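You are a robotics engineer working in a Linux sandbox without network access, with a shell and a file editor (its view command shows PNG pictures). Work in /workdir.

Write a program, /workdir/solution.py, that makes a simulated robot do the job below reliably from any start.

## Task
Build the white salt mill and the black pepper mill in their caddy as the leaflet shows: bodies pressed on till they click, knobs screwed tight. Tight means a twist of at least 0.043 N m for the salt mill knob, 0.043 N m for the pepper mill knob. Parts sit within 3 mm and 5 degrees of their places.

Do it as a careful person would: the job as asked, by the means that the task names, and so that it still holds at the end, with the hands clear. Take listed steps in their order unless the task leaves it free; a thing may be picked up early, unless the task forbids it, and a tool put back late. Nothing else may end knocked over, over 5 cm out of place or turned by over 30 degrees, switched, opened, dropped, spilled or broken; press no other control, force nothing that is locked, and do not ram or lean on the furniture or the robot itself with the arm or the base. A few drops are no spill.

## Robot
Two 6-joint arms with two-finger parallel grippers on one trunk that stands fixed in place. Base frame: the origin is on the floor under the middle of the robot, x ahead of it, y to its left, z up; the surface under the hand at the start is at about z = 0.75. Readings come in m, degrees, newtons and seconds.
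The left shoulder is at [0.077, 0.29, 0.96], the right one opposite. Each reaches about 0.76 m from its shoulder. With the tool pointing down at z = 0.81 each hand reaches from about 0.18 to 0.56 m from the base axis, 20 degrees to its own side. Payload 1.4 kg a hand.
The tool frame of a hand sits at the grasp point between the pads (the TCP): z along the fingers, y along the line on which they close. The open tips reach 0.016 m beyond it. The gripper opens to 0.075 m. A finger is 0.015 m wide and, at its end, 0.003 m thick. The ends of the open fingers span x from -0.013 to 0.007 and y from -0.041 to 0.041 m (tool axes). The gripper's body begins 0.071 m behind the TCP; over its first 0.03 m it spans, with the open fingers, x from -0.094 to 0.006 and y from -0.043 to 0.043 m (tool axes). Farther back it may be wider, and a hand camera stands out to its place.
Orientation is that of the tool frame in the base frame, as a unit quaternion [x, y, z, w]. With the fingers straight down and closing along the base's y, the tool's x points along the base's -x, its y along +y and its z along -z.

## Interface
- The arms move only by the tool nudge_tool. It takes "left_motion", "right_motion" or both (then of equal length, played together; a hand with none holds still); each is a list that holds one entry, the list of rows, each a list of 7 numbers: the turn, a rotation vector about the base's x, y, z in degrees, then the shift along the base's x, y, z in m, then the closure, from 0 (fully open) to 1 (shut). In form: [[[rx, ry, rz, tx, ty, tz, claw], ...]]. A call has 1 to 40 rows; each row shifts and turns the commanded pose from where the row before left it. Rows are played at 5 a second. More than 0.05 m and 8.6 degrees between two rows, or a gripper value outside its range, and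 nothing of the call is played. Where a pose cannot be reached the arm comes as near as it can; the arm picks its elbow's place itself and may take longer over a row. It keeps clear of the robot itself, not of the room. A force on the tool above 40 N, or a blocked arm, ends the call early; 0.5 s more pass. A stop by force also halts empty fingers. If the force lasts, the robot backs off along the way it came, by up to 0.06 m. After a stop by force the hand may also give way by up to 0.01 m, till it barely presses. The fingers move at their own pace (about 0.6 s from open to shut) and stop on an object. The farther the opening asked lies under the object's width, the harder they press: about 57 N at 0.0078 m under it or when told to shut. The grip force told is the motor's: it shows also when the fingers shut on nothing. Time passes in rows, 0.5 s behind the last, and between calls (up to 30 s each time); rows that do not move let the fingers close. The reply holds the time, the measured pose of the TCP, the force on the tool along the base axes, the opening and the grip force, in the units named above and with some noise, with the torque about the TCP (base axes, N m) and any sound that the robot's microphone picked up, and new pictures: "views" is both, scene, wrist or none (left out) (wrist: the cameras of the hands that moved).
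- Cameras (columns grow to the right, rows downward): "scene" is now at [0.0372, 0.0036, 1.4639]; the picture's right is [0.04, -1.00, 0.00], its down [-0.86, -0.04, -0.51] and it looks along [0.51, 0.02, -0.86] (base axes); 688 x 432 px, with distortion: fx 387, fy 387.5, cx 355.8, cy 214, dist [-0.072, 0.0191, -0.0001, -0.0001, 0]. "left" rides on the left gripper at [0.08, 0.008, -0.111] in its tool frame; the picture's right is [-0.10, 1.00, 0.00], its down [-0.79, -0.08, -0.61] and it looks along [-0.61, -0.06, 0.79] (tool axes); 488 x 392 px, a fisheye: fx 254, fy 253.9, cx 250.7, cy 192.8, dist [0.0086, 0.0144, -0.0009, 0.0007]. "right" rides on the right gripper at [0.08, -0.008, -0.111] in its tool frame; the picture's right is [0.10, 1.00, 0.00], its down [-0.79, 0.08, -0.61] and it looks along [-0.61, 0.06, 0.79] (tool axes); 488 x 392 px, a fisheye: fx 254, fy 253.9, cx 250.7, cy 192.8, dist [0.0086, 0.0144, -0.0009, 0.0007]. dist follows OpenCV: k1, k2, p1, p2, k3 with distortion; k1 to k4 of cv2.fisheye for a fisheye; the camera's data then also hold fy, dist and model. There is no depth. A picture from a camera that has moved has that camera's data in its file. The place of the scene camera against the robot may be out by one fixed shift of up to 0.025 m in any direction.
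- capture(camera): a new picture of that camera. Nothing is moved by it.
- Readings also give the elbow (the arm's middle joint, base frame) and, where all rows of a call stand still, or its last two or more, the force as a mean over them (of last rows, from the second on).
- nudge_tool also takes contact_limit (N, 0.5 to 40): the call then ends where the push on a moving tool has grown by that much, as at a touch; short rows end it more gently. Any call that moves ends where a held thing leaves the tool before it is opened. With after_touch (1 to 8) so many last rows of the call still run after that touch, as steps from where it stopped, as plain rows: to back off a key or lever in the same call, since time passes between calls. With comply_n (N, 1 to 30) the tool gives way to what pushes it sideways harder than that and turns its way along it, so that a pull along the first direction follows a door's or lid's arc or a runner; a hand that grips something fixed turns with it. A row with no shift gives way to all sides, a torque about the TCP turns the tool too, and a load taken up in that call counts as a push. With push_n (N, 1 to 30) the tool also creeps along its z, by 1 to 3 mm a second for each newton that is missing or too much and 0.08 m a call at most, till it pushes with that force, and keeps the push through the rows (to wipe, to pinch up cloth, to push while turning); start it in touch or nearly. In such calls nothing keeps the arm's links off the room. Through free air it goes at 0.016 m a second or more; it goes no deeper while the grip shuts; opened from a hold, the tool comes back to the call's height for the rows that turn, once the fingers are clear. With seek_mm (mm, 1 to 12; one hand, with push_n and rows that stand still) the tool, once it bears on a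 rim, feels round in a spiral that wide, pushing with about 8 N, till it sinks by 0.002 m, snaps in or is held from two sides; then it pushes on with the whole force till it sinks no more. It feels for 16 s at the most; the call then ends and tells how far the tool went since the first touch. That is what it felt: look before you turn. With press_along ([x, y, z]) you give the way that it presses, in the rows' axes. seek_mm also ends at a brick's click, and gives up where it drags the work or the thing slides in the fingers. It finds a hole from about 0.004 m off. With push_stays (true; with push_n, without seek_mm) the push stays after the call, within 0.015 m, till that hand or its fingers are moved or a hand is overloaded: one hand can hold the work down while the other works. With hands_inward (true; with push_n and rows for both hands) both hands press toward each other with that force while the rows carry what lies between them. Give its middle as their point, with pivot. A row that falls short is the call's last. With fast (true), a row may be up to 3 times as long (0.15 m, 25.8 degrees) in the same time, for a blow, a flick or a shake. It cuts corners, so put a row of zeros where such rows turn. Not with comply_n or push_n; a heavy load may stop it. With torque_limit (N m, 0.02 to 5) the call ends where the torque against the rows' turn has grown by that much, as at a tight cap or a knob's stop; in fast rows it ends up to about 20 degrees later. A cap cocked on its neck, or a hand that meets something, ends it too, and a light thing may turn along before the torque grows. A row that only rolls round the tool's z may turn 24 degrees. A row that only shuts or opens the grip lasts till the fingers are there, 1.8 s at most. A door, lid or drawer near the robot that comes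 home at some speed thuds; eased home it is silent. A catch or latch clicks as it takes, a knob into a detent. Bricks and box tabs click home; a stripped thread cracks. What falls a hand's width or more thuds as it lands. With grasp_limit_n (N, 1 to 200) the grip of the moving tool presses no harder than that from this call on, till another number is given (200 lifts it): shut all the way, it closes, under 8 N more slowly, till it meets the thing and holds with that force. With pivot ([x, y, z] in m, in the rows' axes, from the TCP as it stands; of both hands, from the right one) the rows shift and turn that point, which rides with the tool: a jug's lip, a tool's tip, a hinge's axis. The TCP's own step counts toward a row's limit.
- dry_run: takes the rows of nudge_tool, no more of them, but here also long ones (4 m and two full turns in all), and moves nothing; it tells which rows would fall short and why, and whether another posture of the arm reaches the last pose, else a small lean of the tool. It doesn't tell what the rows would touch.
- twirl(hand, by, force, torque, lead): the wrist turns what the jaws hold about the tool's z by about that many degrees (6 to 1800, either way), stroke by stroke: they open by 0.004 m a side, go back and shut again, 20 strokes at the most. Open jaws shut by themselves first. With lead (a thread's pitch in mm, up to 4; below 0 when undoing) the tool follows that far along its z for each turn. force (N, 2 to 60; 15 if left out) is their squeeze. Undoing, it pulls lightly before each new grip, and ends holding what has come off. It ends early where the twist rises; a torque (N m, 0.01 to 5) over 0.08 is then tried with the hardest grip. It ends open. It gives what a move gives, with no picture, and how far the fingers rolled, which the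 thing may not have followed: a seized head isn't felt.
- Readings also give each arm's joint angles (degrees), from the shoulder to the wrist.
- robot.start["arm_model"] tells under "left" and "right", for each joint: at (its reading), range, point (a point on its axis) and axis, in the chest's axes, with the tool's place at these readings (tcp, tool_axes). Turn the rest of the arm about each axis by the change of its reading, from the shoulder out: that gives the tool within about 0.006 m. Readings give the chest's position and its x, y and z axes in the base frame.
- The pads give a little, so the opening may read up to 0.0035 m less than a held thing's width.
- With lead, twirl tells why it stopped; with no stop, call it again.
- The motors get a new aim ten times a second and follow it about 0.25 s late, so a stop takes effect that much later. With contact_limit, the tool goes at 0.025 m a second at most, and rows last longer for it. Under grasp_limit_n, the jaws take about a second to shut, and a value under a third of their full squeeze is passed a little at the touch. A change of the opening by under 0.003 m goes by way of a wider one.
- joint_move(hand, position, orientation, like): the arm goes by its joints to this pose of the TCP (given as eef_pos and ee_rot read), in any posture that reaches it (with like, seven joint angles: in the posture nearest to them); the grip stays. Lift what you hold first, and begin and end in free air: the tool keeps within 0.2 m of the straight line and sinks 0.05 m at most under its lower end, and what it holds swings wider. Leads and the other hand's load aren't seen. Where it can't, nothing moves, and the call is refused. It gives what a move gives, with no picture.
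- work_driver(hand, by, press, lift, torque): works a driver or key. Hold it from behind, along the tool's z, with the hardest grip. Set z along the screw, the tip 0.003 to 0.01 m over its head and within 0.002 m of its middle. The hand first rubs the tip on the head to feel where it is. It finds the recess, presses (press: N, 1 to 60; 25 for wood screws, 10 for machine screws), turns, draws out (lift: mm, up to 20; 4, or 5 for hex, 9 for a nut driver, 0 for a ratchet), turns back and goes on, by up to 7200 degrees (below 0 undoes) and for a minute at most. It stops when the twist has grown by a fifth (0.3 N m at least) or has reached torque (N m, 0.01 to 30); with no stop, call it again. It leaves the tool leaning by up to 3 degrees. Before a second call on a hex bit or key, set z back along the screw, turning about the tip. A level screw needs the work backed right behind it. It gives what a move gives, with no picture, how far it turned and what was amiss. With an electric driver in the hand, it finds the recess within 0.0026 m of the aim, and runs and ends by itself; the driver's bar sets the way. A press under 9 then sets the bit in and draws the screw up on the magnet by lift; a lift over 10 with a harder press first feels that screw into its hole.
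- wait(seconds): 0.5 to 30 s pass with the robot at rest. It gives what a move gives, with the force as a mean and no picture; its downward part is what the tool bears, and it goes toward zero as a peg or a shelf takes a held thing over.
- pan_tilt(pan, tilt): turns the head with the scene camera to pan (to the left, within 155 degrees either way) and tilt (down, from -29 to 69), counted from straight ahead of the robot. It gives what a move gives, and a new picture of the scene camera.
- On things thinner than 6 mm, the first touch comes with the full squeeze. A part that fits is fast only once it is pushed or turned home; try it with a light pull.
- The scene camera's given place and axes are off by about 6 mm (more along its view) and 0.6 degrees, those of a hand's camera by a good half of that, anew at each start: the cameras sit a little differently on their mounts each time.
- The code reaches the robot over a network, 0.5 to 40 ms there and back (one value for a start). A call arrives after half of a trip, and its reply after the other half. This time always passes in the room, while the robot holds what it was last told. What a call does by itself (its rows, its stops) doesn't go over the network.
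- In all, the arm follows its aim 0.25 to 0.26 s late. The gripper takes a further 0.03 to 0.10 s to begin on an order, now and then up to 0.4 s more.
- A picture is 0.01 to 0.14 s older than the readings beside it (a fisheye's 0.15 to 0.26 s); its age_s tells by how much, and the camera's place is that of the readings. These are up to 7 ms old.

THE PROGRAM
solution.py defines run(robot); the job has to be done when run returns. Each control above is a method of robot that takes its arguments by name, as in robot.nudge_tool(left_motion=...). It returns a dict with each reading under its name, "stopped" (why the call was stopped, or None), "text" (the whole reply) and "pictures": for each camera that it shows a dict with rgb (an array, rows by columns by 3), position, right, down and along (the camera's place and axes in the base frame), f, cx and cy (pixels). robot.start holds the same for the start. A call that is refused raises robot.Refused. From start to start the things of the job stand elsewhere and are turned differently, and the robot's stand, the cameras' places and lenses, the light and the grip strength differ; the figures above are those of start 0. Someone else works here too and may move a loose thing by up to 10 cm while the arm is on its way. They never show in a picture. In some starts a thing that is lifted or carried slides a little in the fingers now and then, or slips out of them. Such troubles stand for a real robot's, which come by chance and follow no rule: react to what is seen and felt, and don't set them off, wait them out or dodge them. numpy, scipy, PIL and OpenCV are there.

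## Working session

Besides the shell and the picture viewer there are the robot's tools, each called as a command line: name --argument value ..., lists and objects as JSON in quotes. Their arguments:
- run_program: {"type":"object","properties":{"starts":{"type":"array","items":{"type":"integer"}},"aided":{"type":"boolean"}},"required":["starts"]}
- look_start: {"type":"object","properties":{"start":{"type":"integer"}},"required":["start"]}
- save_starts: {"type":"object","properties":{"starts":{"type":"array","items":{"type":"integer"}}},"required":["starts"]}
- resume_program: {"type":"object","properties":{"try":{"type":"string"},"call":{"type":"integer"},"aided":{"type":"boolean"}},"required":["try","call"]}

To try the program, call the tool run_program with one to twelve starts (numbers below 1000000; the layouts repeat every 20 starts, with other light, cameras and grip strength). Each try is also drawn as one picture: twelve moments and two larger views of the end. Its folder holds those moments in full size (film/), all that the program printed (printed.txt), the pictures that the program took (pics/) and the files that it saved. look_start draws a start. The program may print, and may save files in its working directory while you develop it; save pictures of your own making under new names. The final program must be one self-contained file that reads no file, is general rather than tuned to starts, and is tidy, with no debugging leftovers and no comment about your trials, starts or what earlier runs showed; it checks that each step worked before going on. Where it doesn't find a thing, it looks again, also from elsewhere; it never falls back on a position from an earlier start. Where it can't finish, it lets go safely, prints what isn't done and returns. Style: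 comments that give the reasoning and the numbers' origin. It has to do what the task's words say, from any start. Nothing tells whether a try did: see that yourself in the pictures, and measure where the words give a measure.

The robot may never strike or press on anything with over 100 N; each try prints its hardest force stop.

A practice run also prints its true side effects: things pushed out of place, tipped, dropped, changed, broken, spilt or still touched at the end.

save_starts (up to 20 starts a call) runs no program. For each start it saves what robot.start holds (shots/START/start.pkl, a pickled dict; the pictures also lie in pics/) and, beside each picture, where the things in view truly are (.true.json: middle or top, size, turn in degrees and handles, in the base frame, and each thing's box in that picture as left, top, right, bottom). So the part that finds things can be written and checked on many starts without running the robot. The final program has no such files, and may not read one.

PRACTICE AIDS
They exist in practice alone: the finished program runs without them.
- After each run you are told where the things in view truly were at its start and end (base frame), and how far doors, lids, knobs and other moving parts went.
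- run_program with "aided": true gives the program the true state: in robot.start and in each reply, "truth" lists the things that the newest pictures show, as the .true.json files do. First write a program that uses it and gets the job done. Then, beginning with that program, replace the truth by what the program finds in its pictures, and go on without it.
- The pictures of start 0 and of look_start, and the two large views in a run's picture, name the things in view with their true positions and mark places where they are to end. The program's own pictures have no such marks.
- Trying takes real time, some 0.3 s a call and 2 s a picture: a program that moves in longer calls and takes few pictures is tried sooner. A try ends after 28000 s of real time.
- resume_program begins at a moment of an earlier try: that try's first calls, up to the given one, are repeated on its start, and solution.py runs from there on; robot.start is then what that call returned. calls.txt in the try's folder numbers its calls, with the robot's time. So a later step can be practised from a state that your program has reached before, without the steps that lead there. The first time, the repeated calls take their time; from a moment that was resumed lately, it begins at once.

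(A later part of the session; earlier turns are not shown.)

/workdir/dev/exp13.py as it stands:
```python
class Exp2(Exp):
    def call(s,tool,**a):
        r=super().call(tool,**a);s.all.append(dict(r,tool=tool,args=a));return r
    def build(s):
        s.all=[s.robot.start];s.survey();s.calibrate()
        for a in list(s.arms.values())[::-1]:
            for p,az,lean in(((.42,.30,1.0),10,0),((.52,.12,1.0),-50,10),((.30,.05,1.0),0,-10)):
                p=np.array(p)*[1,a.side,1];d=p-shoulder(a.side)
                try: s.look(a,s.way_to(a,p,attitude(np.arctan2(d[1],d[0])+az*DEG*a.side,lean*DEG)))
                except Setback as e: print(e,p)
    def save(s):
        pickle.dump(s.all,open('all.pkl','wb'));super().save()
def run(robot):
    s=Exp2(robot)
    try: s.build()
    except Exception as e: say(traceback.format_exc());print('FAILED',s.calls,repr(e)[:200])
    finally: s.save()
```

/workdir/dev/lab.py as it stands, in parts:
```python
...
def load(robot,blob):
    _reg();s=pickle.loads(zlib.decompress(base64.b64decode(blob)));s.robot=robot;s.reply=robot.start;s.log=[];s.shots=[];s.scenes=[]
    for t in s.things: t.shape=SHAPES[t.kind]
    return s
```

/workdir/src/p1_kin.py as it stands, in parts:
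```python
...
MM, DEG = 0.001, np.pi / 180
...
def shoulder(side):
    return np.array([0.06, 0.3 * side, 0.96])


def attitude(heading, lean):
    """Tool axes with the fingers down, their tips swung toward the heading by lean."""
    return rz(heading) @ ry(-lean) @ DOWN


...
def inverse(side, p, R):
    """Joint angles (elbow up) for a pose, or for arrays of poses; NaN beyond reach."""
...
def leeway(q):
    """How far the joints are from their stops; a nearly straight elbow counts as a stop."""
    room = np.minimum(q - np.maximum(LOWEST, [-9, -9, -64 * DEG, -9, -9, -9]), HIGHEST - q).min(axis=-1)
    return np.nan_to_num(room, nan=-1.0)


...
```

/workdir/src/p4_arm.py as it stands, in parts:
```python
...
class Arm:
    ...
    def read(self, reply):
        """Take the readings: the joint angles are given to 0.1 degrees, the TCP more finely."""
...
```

```bash
cd /workdir && export OMP_NUM_THREADS=1 && cat > tmp/t.py <<'E'
exec(open('/workdir/dev/lib.py').read())
np.set_printoptions(precision=0)
for p,az,lean in(((.40,.15,.98),0,10),((.38,.08,.95),50,0),((.5,.2,.95),-30,25),((.42,.30,1.0),10,0),((.52,.12,1.0),-50,10),((.30,.05,1.0),0,-10),((.52,.12,.98),-50,25),((.32,.05,.96),0,0),((.52,.28,.98),-60,15),((.52,.28,.96),-80,10),((.45,.33,.96),-90,0),((.3,.3,.96),0,-10),((.3,.3,.96),0,-20),((.45,.02,.96),90,0),((.45,.05,.96),100,0)):
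    p=np.array(p);d=p-shoulder(1);R=attitude(np.arctan2(d[1],d[0])+az*DEG,lean*DEG);q=inverse(1,p,R)
    cam=p+R@[.08,.008,-.111];ax=R@[-.61,-.06,.79]
    print(p*1000,az,lean,q/DEG,'%.0f'%(leeway(q)/DEG),'cam',cam*1000,'looks at',(cam+ax*(.75-cam[2])/ax[2])*1000)
import json
from collections import defaultdict
D=defaultdict(list)
for st in range(20):
    T={}
    for f in glob.glob(f'shots/{st}/pics/*.true.json'):
        for t in json.load(open(f))['things']: T[t['name'],tuple(t['centre'])]=t
    for t in T.values(): D[t['name']].append(t['centre']+t['size'])
for k,v in D.items(): v=np.array(v)*1000;print(k,len(v),v.min(0),v.max(0)[:3])
E
python3 tmp/t.py
```

```text
[400. 150. 980.] 0 10 [-24.  23. -14. -19.   0.   0.] 17 cam [ 314.  197. 1075.] looks at [629.  26. 750.]
[380.  80. 950.] 50 0 [-30.  34. -22. -11.  -0.  45.] 9 cam [ 301.   66. 1061.] looks at [538. 108. 750.]
[500. 200. 950.] -30 25 [-11.  28. -14. -36. -13. -30.] 34 cam [ 418.  287. 1017.] looks at [773. -89. 750.]
[ 420.  300. 1000.] 10 0 [  1.  31. -30.  -1.  -0.   9.] -1 cam [ 340.  294. 1111.] looks at [619. 315. 750.]
[ 520.  120. 1000.] -50 10 [-23.  nan  nan  nan  -8. -48.] -57 cam [ 496.  215. 1095.] looks at [ 588. -154.  750.]
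[ 300.   50. 1000.] 0 -10 [-46.  40. -41.  11.  -0.   0.] -13 cam [ 265.   98. 1123.] looks at [382. -60. 750.]
[520. 120. 980.] -50 25 [-19.  48. -55. -10. -20. -50.] 8 cam [ 489.  236. 1047.] looks at [ 636. -321.  750.]
[320.  50. 960.] 0 0 [-44.  30. -19. -11.  -0.   0.] 9 cam [ 268.  111. 1071.] looks at [430. -78. 750.]
[520. 280. 980.] -60 15 [ -2.  47. -53.  -2. -13. -59.] -0 cam [ 478.  378. 1067.] looks at [642.  -5. 750.]
[520. 280. 960.] -80 10 [ -4.  49. -51.   1. -10. -78.] -3 cam [ 515.  378. 1055.] looks at [532.  42. 750.]
[450. 330. 960.] -90 0 [ -2.  27. -15. -12.  -0. -84.] 10 cam [ 452.  410. 1071.] looks at [447. 161. 750.]
[300. 300. 960.] 0 -10 [  0.  12.   9. -10.  -0.   0.] 8 cam [ 240.  308. 1083.] looks at [415. 285. 750.]
[300. 300. 960.] 0 -20 [ 0. 21.  1. -2. -0.  0.] -0 cam [ 263.  308. 1092.] looks at [372. 286. 750.]
[450.  20. 960.] 90 0 [-30.  nan  nan  nan  -0.  85.] -57 cam [ 397.  -40. 1071.] looks at [561. 147. 750.]
[450.  50. 960.] 100 0 [-27.  47. -47.  -0.  -0.  95.] -2 cam [ 412.  -21. 1071.] looks at [530. 199. 750.]
mill caddy 20 [ 340. -242.  759.  168.   84.   18.] [553. 145. 759.]
salt mill foot 20 [287. -27. 759.  52.  52.  19.] [682. 459. 759.]
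salt grinder shaft 20 [ 478. -163.  819.   22.   22.  134.] [663. 235. 819.]
salt grinder ring 20 [335.  79. 757.  37.  37.  14.] [695. 452. 757.]
mill spring 38 [ 295. -335.  758.   13.   13.   16.] [703. 379. 758.]
salt mill head 20 [ 328. -109.  767.   48.   48.   34.] [659. 394. 767.]
pepper mill foot 20 [ 309. -420.  759.   52.   52.   19.] [684.  29. 759.]
pepper grinder shaft 20 [ 465. -220.  819.   22.   22.  134.] [674. 176. 819.]
pepper grinder ring 20 [ 395. -350.  757.   37.   37.   14.] [648.  94. 757.]
pepper mill head 20 [ 270. -517.  767.   48.   48.   34.] [683. 232. 767.]
salt mill body 20 [324. -80. 794.  52.  52.  88.] [633. 395. 794.]
salt mill knob 19 [287.  -5. 758.  20.  20.  17.] [660. 428. 758.]
pepper mill body 20 [ 337. -413.  794.   52.   52.   88.] [734. 119. 794.]
pepper mill knob 19 [ 324. -332.  758.   20.   20.   17.] [686.  62. 758.]
shaft holder 12 [ 471. -192.  756.  110.   48.   12.] [654. 147. 756.]
pulp sweep 4 [ 572. -506.  757.   78.   90.   15.] [ 622. -356.  757.]
juicer jug 5 [ 504. -623.  780.  161.  129.   60.] [ 554. -423.  780.]
```

```bash
cd /workdir && sed -i 's/(((.42,.30,1.0),10,0),((.52,.12,1.0),-50,10),((.30,.05,1.0),0,-10))/(((.34,.35,.97),5,0),((.50,.33,.95),-70,20),((.32,.05,.96),0,0))/' dev/exp13.py && cat tmp/src_020/p[0-9]*.py dev/lab.py dev/exp12.py dev/exp13.py > solution.py; export OMP_NUM_THREADS=1; python3 dev/mock.py 3; python3 dev/mock.py 12; tail -3 /tmp/mock3/log.txt
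```

```text
 look 16 l [0. 0. 0.] [0. 0. 0.] lag0.0 w75.0 cpu0.0  
   >> 17 None ['heard: snap']
 look 17 l [0. 0. 0.] [0. 0. 0.] lag0.0 w75.0 cpu0.0  
```

run_program --starts '[100,101,102,103,104,105,106,107,108,109]' --aided true

```text
start 100: the program ran to its end; ended at 62 s after 17 calls; force stops 0; side effects: none; picture: runs/021_start100/film.png
truly, at the start (base frame, m): mill caddy middle [0.483, 0.021, 0.759], turned -98.0 degrees; salt mill foot middle [0.351, 0.374, 0.759], turned 117.0 degrees; salt grinder shaft middle [0.602, 0.116, 0.819], turned -85.0 degrees; salt grinder ring middle [0.374, 0.208, 0.757], turned 6.0 degrees; mill spring middle [0.466, 0.304, 0.758], turned -174.0 degrees; salt mill head middle [0.481, 0.174, 0.767], turned 67.0 degrees; pepper mill foot middle [0.404, -0.304, 0.759], turned -149.0 degrees; pepper grinder shaft middle [0.608, 0.056, 0.819], turned -85.0 degrees; pepper grinder ring middle [0.493, -0.244, 0.757], turned -154.0 degrees; mill spring middle [0.558, -0.175, 0.758], turned 142.0 degrees; pepper mill head middle [0.27, -0.086, 0.767], turned 156.0 degrees; salt mill body middle [0.324, 0.127, 0.794], turned -174.0 degrees; salt mill knob middle [0.503, 0.381, 0.758], turned -170.0 degrees; pepper mill body middle [0.57, -0.123, 0.794], turned 95.0 degrees; pepper mill knob middle [0.483, -0.132, 0.758], turned 139.0 degrees; juicer jug middle [0.504, -0.523, 0.78], turned -174.0 degrees
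truly, at the end (base frame, m): mill caddy middle [0.483, 0.021, 0.759], turned -98.0 degrees; salt mill foot middle [0.351, 0.374, 0.759], turned 117.0 degrees; salt grinder shaft middle [0.602, 0.116, 0.819], turned -85.0 degrees; salt grinder ring middle [0.374, 0.208, 0.757], turned 6.0 degrees; mill spring middle [0.466, 0.304, 0.758], turned -174.0 degrees; salt mill head middle [0.481, 0.174, 0.767], turned 67.0 degrees; pepper mill foot middle [0.404, -0.304, 0.759], turned -149.0 degrees; pepper grinder shaft middle [0.608, 0.056, 0.819], turned -85.0 degrees; pepper grinder ring middle [0.493, -0.244, 0.757], turned -154.0 degrees; mill spring middle [0.558, -0.175, 0.758], turned 142.0 degrees; pepper mill head middle [0.27, -0.086, 0.767], turned 156.0 degrees; salt mill body middle [0.324, 0.127, 0.794], turned -174.0 degrees; salt mill knob middle [0.503, 0.381, 0.758], turned -170.0 degrees; pepper mill body middle [0.57, -0.123, 0.794], turned 95.0 degrees; pepper mill knob middle [0.483, -0.132, 0.758], turned 139.0 degrees; shaft holder middle [0.605, 0.086, 0.756], turned -85.0 degrees

start 101: the program ran to its end; ended at 60 s after 17 calls; force stops 0; side effects: none; picture: runs/021_start101/film.png
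truly, at the start (base frame, m): mill caddy middle [0.34, -0.107, 0.759], turned 167.0 degrees; salt mill foot middle [0.49, -0.027, 0.759], turned -98.0 degrees; salt grinder shaft middle [0.601, -0.163, 0.819], turned -107.0 degrees; salt grinder ring middle [0.37, 0.253, 0.757], turned -171.0 degrees; mill spring middle [0.383, -0.014, 0.758], turned -125.0 degrees; salt mill head middle [0.593, 0.054, 0.767], turned 131.0 degrees; pepper mill foot middle [0.363, -0.42, 0.759], turned -158.0 degrees; pepper grinder shaft middle [0.583, -0.22, 0.819], turned -107.0 degrees; pepper grinder ring middle [0.57, -0.051, 0.757], turned 27.0 degrees; mill spring middle [0.389, -0.212, 0.758], turned -160.0 degrees; pepper mill head middle [0.484, -0.355, 0.767], turned 155.0 degrees; salt mill body middle [0.475, 0.333, 0.794], turned -19.0 degrees; salt mill knob middle [0.66, 0.179, 0.758], turned -106.0 degrees; pepper mill body middle [0.486, -0.267, 0.794], turned -77.0 degrees; pepper mill knob middle [0.56, -0.397, 0.758], turned 15.0 degrees; shaft holder middle [0.592, -0.192, 0.756], turned -107.0 degrees
truly, at the end (base frame, m): mill caddy middle [0.34, -0.107, 0.759], turned 167.0 degrees; salt mill foot middle [0.49, -0.027, 0.759], turned -98.0 degrees; salt grinder shaft middle [0.601, -0.163, 0.819], turned -107.0 degrees; salt grinder ring middle [0.37, 0.253, 0.757], turned -171.0 degrees; mill spring middle [0.383, -0.014, 0.758], turned -125.0 degrees; salt mill head middle [0.593, 0.054, 0.767], turned 131.0 degrees; pepper mill foot middle [0.363, -0.42, 0.759], turned -158.0 degrees; pepper grinder shaft middle [0.583, -0.22, 0.819], turned -107.0 degrees; pepper grinder ring middle [0.57, -0.051, 0.757], turned 27.0 degrees; mill spring middle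 [0.389, -0.212, 0.758], turned -160.0 degrees; pepper mill head middle [0.484, -0.355, 0.767], turned 155.0 degrees; salt mill body middle [0.475, 0.333, 0.794], turned -19.0 degrees; salt mill knob middle [0.66, 0.179, 0.758], turned -106.0 degrees; pepper mill body middle [0.486, -0.267, 0.794], turned -77.0 degrees; pepper mill knob middle [0.56, -0.397, 0.758], turned 15.0 degrees; shaft holder middle [0.592, -0.192, 0.756], turned -107.0 degrees

start 102: the program ran to its end; ended at 62 s after 17 calls; force stops 0; side effects: none; picture: runs/021_start102/film.png
truly, at the start (base frame, m): mill caddy middle [0.493, -0.043, 0.759], turned -92.0 degrees; salt mill foot middle [0.535, 0.314, 0.759], turned -156.0 degrees; salt grinder shaft middle [0.609, 0.098, 0.819], turned -77.0 degrees; salt grinder ring middle [0.372, 0.391, 0.757], turned 4.0 degrees; mill spring middle [0.485, 0.14, 0.758], turned 82.0 degrees; salt mill head middle [0.328, 0.1, 0.767], turned -28.0 degrees; pepper mill foot middle [0.487, -0.236, 0.759], turned 139.0 degrees; pepper grinder shaft middle [0.622, 0.04, 0.819], turned -77.0 degrees; pepper grinder ring middle [0.407, -0.34, 0.757], turned 103.0 degrees; mill spring middle [0.649, -0.3, 0.758], turned 44.0 degrees; pepper mill head middle [0.649, -0.104, 0.767], turned 175.0 degrees; salt mill body middle [0.447, 0.319, 0.794], turned 58.0 degrees; salt mill knob middle [0.564, 0.23, 0.758], turned -11.0 degrees; pepper mill body middle [0.337, -0.002, 0.794], turned -5.0 degrees; pepper mill knob middle [0.387, -0.131, 0.758], turned -97.0 degrees; shaft holder middle [0.616, 0.069, 0.756], turned -77.0 degrees
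truly, at the end (base frame, m): mill caddy middle [0.493, -0.043, 0.759], turned -92.0 degrees; salt mill foot middle [0.535, 0.314, 0.759], turned -156.0 degrees; salt grinder shaft middle [0.609, 0.098, 0.819], turned -77.0 degrees; salt grinder ring middle [0.372, 0.391, 0.757], turned 4.0 degrees; mill spring middle [0.485, 0.14, 0.758], turned 82.0 degrees; salt mill head middle [0.328, 0.1, 0.767], turned -28.0 degrees; pepper mill foot middle [0.487, -0.236, 0.759], turned 139.0 degrees; pepper grinder shaft middle [0.622, 0.04, 0.819], turned -77.0 degrees; pepper grinder ring middle [0.407, -0.34, 0.757], turned 103.0 degrees; mill spring middle [0.649, -0.3, 0.758], turned 44.0 degrees; pepper mill head middle [0.649, -0.104, 0.767], turned 175.0 degrees; salt mill body middle [0.447, 0.319, 0.794], turned 58.0 degrees; salt mill knob middle [0.564, 0.23, 0.758], turned -11.0 degrees; pepper mill body middle [0.337, -0.002, 0.794], turned -5.0 degrees; pepper mill knob middle [0.387, -0.131, 0.758], turned -97.0 degrees; shaft holder middle [0.616, 0.069, 0.756], turned -77.0 degrees

start 103: the program ran to its end; ended at 61 s after 17 calls; force stops 0; side effects: none; picture: runs/021_start103/film.png
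truly, at the start (base frame, m): mill caddy middle [0.553, -0.242, 0.759], turned -169.0 degrees; salt mill foot middle [0.557, 0.29, 0.759], turned 177.0 degrees; salt grinder shaft middle [0.488, -0.002, 0.819], turned -96.0 degrees; salt grinder ring middle [0.611, 0.176, 0.757], turned 111.0 degrees; mill spring middle [0.598, 0.08, 0.758], turned -75.0 degrees; salt mill head middle [0.372, 0.019, 0.767], turned 129.0 degrees; pepper mill foot middle [0.309, -0.133, 0.759], turned -108.0 degrees; pepper grinder shaft middle [0.482, -0.061, 0.819], turned -96.0 degrees; pepper grinder ring middle [0.395, -0.254, 0.757], turned -99.0 degrees; mill spring middle [0.507, -0.158, 0.758], turned -58.0 degrees; pepper mill head middle [0.407, 0.131, 0.767], turned 76.0 degrees; salt mill body middle [0.392, -0.08, 0.794], turned 176.0 degrees; salt mill knob middle [0.523, 0.161, 0.758], turned -135.0 degrees; pepper mill body middle [0.475, -0.371, 0.794], turned 23.0 degrees; pepper mill knob middle [0.562, -0.332, 0.758], turned -13.0 degrees; shaft holder middle [0.485, -0.032, 0.756], turned -96.0 degrees
truly, at the end (base frame, m): mill caddy middle [0.553, -0.242, 0.759], turned -169.0 degrees; salt mill foot middle [0.557, 0.29, 0.759], turned 177.0 degrees; salt grinder shaft middle [0.488, -0.002, 0.819], turned -96.0 degrees; salt grinder ring middle [0.611, 0.176, 0.757], turned 111.0 degrees; mill spring middle [0.598, 0.08, 0.758], turned -75.0 degrees; salt mill head middle [0.372, 0.019, 0.767], turned 129.0 degrees; pepper mill foot middle [0.309, -0.133, 0.759], turned -108.0 degrees; pepper grinder shaft middle [0.482, -0.061, 0.819], turned -96.0 degrees; pepper grinder ring middle [0.395, -0.254, 0.757], turned -99.0 degrees; mill spring middle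 [0.507, -0.158, 0.758], turned -58.0 degrees; pepper mill head middle [0.407, 0.131, 0.767], turned 76.0 degrees; salt mill body middle [0.392, -0.08, 0.794], turned 176.0 degrees; salt mill knob middle [0.523, 0.161, 0.758], turned -135.0 degrees; pepper mill body middle [0.475, -0.371, 0.794], turned 23.0 degrees; pepper mill knob middle [0.562, -0.332, 0.758], turned -13.0 degrees; shaft holder middle [0.485, -0.032, 0.756], turned -96.0 degrees

start 104: the program ran to its end; ended at 64 s after 17 calls; force stops 0; side effects: none; picture: runs/021_start104/film.png
truly, at the start (base frame, m): mill caddy middle [0.356, -0.012, 0.759], turned 177.0 degrees; salt mill foot middle [0.504, 0.216, 0.759], turned 128.0 degrees; salt grinder shaft middle [0.525, 0.117, 0.819], turned -87.0 degrees; salt grinder ring middle [0.695, 0.359, 0.757], turned -3.0 degrees; mill spring middle [0.425, 0.165, 0.758], turned 1.0 degrees; salt mill head middle [0.615, 0.033, 0.767], turned 9.0 degrees; pepper mill foot middle [0.384, -0.246, 0.759], turned -7.0 degrees; pepper grinder shaft middle [0.528, 0.057, 0.819], turned -87.0 degrees; pepper grinder ring middle [0.587, -0.246, 0.757], turned -12.0 degrees; mill spring middle [0.703, -0.303, 0.758], turned -147.0 degrees; pepper mill head middle [0.531, -0.154, 0.767], turned 16.0 degrees; salt mill body middle [0.516, 0.319, 0.794], turned -105.0 degrees; salt mill knob middle [0.405, 0.124, 0.758], turned -29.0 degrees; pepper mill body middle [0.53, -0.034, 0.794], turned 167.0 degrees; pepper mill knob middle [0.502, -0.241, 0.758], turned 51.0 degrees; juicer jug middle [0.504, -0.523, 0.78], turned -174.0 degrees
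truly, at the end (base frame, m): mill caddy middle [0.356, -0.012, 0.759], turned 177.0 degrees; salt mill foot middle [0.504, 0.216, 0.759], turned 128.0 degrees; salt grinder shaft middle [0.525, 0.117, 0.819], turned -87.0 degrees; salt grinder ring middle [0.695, 0.359, 0.757], turned -3.0 degrees; mill spring middle [0.425, 0.165, 0.758], turned 1.0 degrees; salt mill head middle [0.615, 0.033, 0.767], turned 9.0 degrees; pepper mill foot middle [0.384, -0.246, 0.759], turned -7.0 degrees; pepper grinder shaft middle [0.528, 0.057, 0.819], turned -87.0 degrees; pepper grinder ring middle [0.587, -0.246, 0.757], turned -12.0 degrees; mill spring middle [0.703, -0.303, 0.758], turned -147.0 degrees; pepper mill head middle [0.531, -0.154, 0.767], turned 16.0 degrees; salt mill body middle [0.516, 0.319, 0.794], turned -105.0 degrees; salt mill knob middle [0.405, 0.124, 0.758], turned -29.0 degrees; pepper mill body middle [0.53, -0.034, 0.794], turned 167.0 degrees; pepper mill knob middle [0.502, -0.241, 0.758], turned 51.0 degrees; shaft holder middle [0.527, 0.087, 0.756], turned -87.0 degrees

start 105: the program ran to its end; ended at 62 s after 17 calls; force stops 0; side effects: none; picture: runs/021_start105/film.png
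truly, at the start (base frame, m): mill caddy middle [0.488, -0.098, 0.759], turned -3.0 degrees; salt mill foot middle [0.577, 0.204, 0.759], turned -87.0 degrees; salt grinder shaft middle [0.648, 0.073, 0.819], turned -78.0 degrees; salt grinder ring middle [0.335, 0.251, 0.757], turned -48.0 degrees; mill spring middle [0.502, 0.104, 0.758], turned -36.0 degrees; salt mill head middle [0.533, 0.046, 0.767], turned 30.0 degrees; pepper mill foot middle [0.535, -0.277, 0.759], turned -101.0 degrees; pepper grinder shaft middle [0.66, 0.014, 0.819], turned -78.0 degrees; pepper grinder ring middle [0.577, -0.184, 0.757], turned 103.0 degrees; mill spring middle [0.627, -0.199, 0.758], turned -126.0 degrees; pepper mill head middle [0.305, -0.201, 0.767], turned -164.0 degrees; salt mill body middle [0.377, 0.039, 0.794], turned 107.0 degrees; salt mill knob middle [0.326, 0.159, 0.758], turned 30.0 degrees; pepper mill body middle [0.734, -0.287, 0.794], turned -25.0 degrees; pepper mill knob middle [0.407, -0.323, 0.758], turned -172.0 degrees; pulp sweep middle [0.622, -0.456, 0.757], turned -40.0 degrees
truly, at the end (base frame, m): mill caddy middle [0.488, -0.098, 0.759], turned -3.0 degrees; salt mill foot middle [0.577, 0.204, 0.759], turned -87.0 degrees; salt grinder shaft middle [0.648, 0.073, 0.819], turned -78.0 degrees; salt grinder ring middle [0.335, 0.251, 0.757], turned -48.0 degrees; mill spring middle [0.502, 0.104, 0.758], turned -36.0 degrees; salt mill head middle [0.533, 0.046, 0.767], turned 30.0 degrees; pepper mill foot middle [0.535, -0.277, 0.759], turned -101.0 degrees; pepper grinder ring middle [0.577, -0.184, 0.757], turned 103.0 degrees; mill spring middle [0.627, -0.199, 0.758], turned -126.0 degrees; pepper mill head middle [0.305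, -0.201, 0.767], turned -164.0 degrees; salt mill body middle [0.377, 0.039, 0.794], turned 107.0 degrees; salt mill knob middle [0.326, 0.159, 0.758], turned 30.0 degrees; pepper mill body middle [0.734, -0.287, 0.794], turned -25.0 degrees; pepper mill knob middle [0.407, -0.323, 0.758], turned -172.0 degrees; shaft holder middle [0.654, 0.043, 0.756], turned -78.0 degrees

start 106: the program ran to its end; ended at 62 s after 17 calls; force stops 0; side effects: none; picture: runs/021_start106/film.png
truly, at the start (base frame, m): mill caddy middle [0.434, 0.102, 0.759], turned 0.0 degrees; salt mill foot middle [0.678, 0.198, 0.759], turned -154.0 degrees; salt grinder shaft middle [0.663, 0.083, 0.819], turned -80.0 degrees; salt grinder ring middle [0.588, 0.284, 0.757], turned -179.0 degrees; mill spring middle [0.559, 0.188, 0.758], turned -167.0 degrees; salt mill head middle [0.457, 0.292, 0.767], turned -74.0 degrees; pepper mill foot middle [0.495, -0.215, 0.759], turned 32.0 degrees; pepper grinder shaft middle [0.674, 0.024, 0.819], turned -80.0 degrees; pepper grinder ring middle [0.637, -0.061, 0.757], turned -35.0 degrees; mill spring middle [0.435, -0.11, 0.758], turned 160.0 degrees; pepper mill head middle [0.664, -0.186, 0.767], turned 143.0 degrees; salt mill body middle [0.633, 0.395, 0.794], turned -63.0 degrees; salt mill knob middle [0.485, 0.378, 0.758], turned -129.0 degrees; pepper mill body middle [0.543, -0.062, 0.794], turned -97.0 degrees; pepper mill knob middle [0.52, 0.027, 0.758], turned -62.0 degrees; juicer jug middle [0.554, -0.473, 0.78], turned -174.0 degrees
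truly, at the end (base frame, m): mill caddy middle [0.434, 0.102, 0.759], turned 0.0 degrees; salt mill foot middle [0.678, 0.198, 0.759], turned -154.0 degrees; salt grinder shaft middle [0.663, 0.083, 0.819], turned -80.0 degrees; salt grinder ring middle [0.588, 0.284, 0.757], turned -179.0 degrees; mill spring middle [0.559, 0.188, 0.758], turned -167.0 degrees; salt mill head middle [0.457, 0.292, 0.767], turned -74.0 degrees; pepper mill foot middle [0.495, -0.215, 0.759], turned 32.0 degrees; pepper grinder shaft middle [0.674, 0.024, 0.819], turned -80.0 degrees; pepper grinder ring middle [0.637, -0.061, 0.757], turned -35.0 degrees; mill spring middle [0.435, -0.11, 0.758], turned 160.0 degrees; pepper mill head middle [0.664, -0.186, 0.767], turned 143.0 degrees; salt mill body middle [0.633, 0.395, 0.794], turned -63.0 degrees; salt mill knob middle [0.485, 0.378, 0.758], turned -129.0 degrees; pepper mill body middle [0.543, -0.062, 0.794], turned -97.0 degrees; pepper mill knob middle [0.52, 0.027, 0.758], turned -62.0 degrees; shaft holder middle [0.668, 0.053, 0.756], turned -80.0 degrees

start 107: the program ran to its end; ended at 61 s after 17 calls; force stops 0; side effects: none; picture: runs/021_start107/film.png
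truly, at the start (base frame, m): mill caddy middle [0.435, 0.024, 0.759], turned 154.0 degrees; salt mill foot middle [0.365, 0.205, 0.759], turned -130.0 degrees; salt grinder shaft middle [0.611, -0.01, 0.819], turned -88.0 degrees; salt grinder ring middle [0.446, 0.179, 0.757], turned 157.0 degrees; mill spring middle [0.518, 0.161, 0.758], turned 105.0 degrees; salt mill head middle [0.529, 0.394, 0.767], turned 151.0 degrees; pepper mill foot middle [0.643, -0.268, 0.759], turned -56.0 degrees; pepper grinder shaft middle [0.612, -0.07, 0.819], turned -88.0 degrees; pepper grinder ring middle [0.445, -0.133, 0.757], turned 162.0 degrees; mill spring middle [0.322, -0.089, 0.758], turned -82.0 degrees; pepper mill head middle [0.503, -0.23, 0.767], turned -175.0 degrees; salt mill body middle [0.614, 0.177, 0.794], turned 153.0 degrees; salt mill knob middle [0.387, 0.394, 0.758], turned 165.0 degrees; pepper mill body middle [0.587, -0.148, 0.794], turned 1.0 degrees; pepper mill knob middle [0.406, -0.298, 0.758], turned 75.0 degrees; juicer jug middle [0.504, -0.523, 0.78], turned -174.0 degrees
truly, at the end (base frame, m): mill caddy middle [0.435, 0.024, 0.759], turned 154.0 degrees; salt mill foot middle [0.365, 0.205, 0.759], turned -130.0 degrees; salt grinder ring middle [0.446, 0.179, 0.757], turned 157.0 degrees; mill spring middle [0.518, 0.161, 0.758], turned 105.0 degrees; salt mill head middle [0.529, 0.394, 0.767], turned 151.0 degrees; pepper mill foot middle [0.643, -0.268, 0.759], turned -56.0 degrees; pepper grinder shaft middle [0.612, -0.07, 0.819], turned -88.0 degrees; pepper grinder ring middle [0.445, -0.133, 0.757], turned 162.0 degrees; mill spring middle [0.322, -0.089, 0.758], turned -82.0 degrees; pepper mill head middle [0.503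, -0.23, 0.767], turned -175.0 degrees; salt mill body middle [0.614, 0.177, 0.794], turned 153.0 degrees; salt mill knob middle [0.387, 0.394, 0.758], turned 165.0 degrees; pepper mill body middle [0.587, -0.148, 0.794], turned 1.0 degrees; pepper mill knob middle [0.406, -0.298, 0.758], turned 75.0 degrees; shaft holder middle [0.612, -0.04, 0.756], turned -88.0 degrees; juicer jug middle [0.504, -0.523, 0.78], turned -174.0 degrees

start 108: the program ran to its end; ended at 61 s after 17 calls; force stops 0; side effects: none; picture: runs/021_start108/film.png
truly, at the start (base frame, m): mill caddy middle [0.536, -0.157, 0.759], turned -11.0 degrees; salt mill foot middle [0.575, 0.33, 0.759], turned -126.0 degrees; salt grinder shaft middle [0.57, 0.025, 0.819], turned -79.0 degrees; salt grinder ring middle [0.576, 0.202, 0.757], turned -155.0 degrees; mill spring middle [0.358, 0.056, 0.758], turned -174.0 degrees; salt mill head middle [0.643, 0.119, 0.767], turned 172.0 degrees; pepper mill foot middle [0.46, 0.029, 0.759], turned 110.0 degrees; pepper grinder shaft middle [0.582, -0.034, 0.819], turned -79.0 degrees; pepper grinder ring middle [0.413, -0.35, 0.757], turned 2.0 degrees; mill spring middle [0.653, -0.328, 0.758], turned 12.0 degrees; pepper mill head middle [0.554, -0.288, 0.767], turned 146.0 degrees; salt mill body middle [0.357, 0.174, 0.794], turned 19.0 degrees; salt mill knob middle [0.353, 0.234, 0.758], turned 171.0 degrees; pepper mill body middle [0.543, 0.119, 0.794], turned 166.0 degrees; pepper mill knob middle [0.686, -0.274, 0.758], turned 147.0 degrees; shaft holder middle [0.576, -0.005, 0.756], turned -79.0 degrees
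truly, at the end (base frame, m): mill caddy middle [0.536, -0.157, 0.759], turned -11.0 degrees; salt mill foot middle [0.575, 0.33, 0.759], turned -126.0 degrees; salt grinder ring middle [0.576, 0.202, 0.757], turned -155.0 degrees; mill spring middle [0.358, 0.056, 0.758], turned -174.0 degrees; salt mill head middle [0.643, 0.119, 0.767], turned 172.0 degrees; pepper mill foot middle [0.46, 0.029, 0.759], turned 110.0 degrees; pepper grinder shaft middle [0.582, -0.034, 0.819], turned -79.0 degrees; pepper grinder ring middle [0.413, -0.35, 0.757], turned 2.0 degrees; mill spring middle [0.653, -0.328, 0.758], turned 12.0 degrees; pepper mill head middle [0.554, -0.288, 0.767], turned 146.0 degrees; salt mill body middle [0.357, 0.174, 0.794], turned 19.0 degrees; salt mill knob middle [0.353, 0.234, 0.758], turned 171.0 degrees; pepper mill body middle [0.543, 0.119, 0.794], turned 166.0 degrees; pepper mill knob middle [0.686, -0.274, 0.758], turned 147.0 degrees; shaft holder middle [0.576, -0.005, 0.756], turned -79.0 degrees

start 109: the program ran to its end; ended at 62 s after 17 calls; force stops 0; side effects: none; picture: runs/021_start109/film.png
truly, at the start (base frame, m): mill caddy middle [0.384, -0.017, 0.759], turned -31.0 degrees; salt mill foot middle [0.403, 0.287, 0.759], turned -108.0 degrees; salt grinder shaft middle [0.624, -0.019, 0.819], turned -97.0 degrees; salt grinder ring middle [0.541, 0.274, 0.757], turned 135.0 degrees; mill spring middle [0.601, 0.071, 0.758], turned 62.0 degrees; salt mill head middle [0.536, 0.148, 0.767], turned 57.0 degrees; pepper mill foot middle [0.336, -0.235, 0.759], turned 64.0 degrees; pepper grinder shaft middle [0.617, -0.078, 0.819], turned -97.0 degrees; pepper grinder ring middle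 [0.648, -0.226, 0.757], turned -143.0 degrees; mill spring middle [0.579, -0.224, 0.758], turned -94.0 degrees; pepper mill head middle [0.459, -0.417, 0.767], turned 17.0 degrees; salt mill body middle [0.418, 0.111, 0.794], turned -158.0 degrees; salt mill knob middle [0.655, 0.074, 0.758], turned -10.0 degrees; pepper mill body middle [0.582, -0.386, 0.794], turned 1.0 degrees; pepper mill knob middle [0.514, -0.08, 0.758], turned 55.0 degrees; shaft holder middle [0.62, -0.049, 0.756], turned -97.0 degrees
truly, at the end (base frame, m): mill caddy middle [0.384, -0.017, 0.759], turned -31.0 degrees; salt mill foot middle [0.403, 0.287, 0.759], turned -108.0 degrees; salt grinder shaft middle [0.624, -0.019, 0.819], turned -97.0 degrees; salt grinder ring middle [0.541, 0.274, 0.757], turned 135.0 degrees; mill spring middle [0.601, 0.071, 0.758], turned 62.0 degrees; salt mill head middle [0.536, 0.148, 0.767], turned 57.0 degrees; pepper mill foot middle [0.336, -0.235, 0.759], turned 64.0 degrees; pepper grinder shaft middle [0.617, -0.078, 0.819], turned -97.0 degrees; pepper grinder ring middle [0.648, -0.226, 0.757], turned -143.0 degrees; mill spring middle [0.579, -0.224, 0.758], turned -94.0 degrees; pepper mill head middle [0.459, -0.417, 0.767], turned 17.0 degrees; salt mill body middle [0.418, 0.111, 0.794], turned -158.0 degrees; salt mill knob middle [0.655, 0.074, 0.758], turned -10.0 degrees; pepper mill body middle [0.582, -0.386, 0.794], turned 1.0 degrees; pepper mill knob middle [0.514, -0.08, 0.758], turned 55.0 degrees; shaft holder middle [0.62, -0.049, 0.756], turned -97.0 degrees
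```

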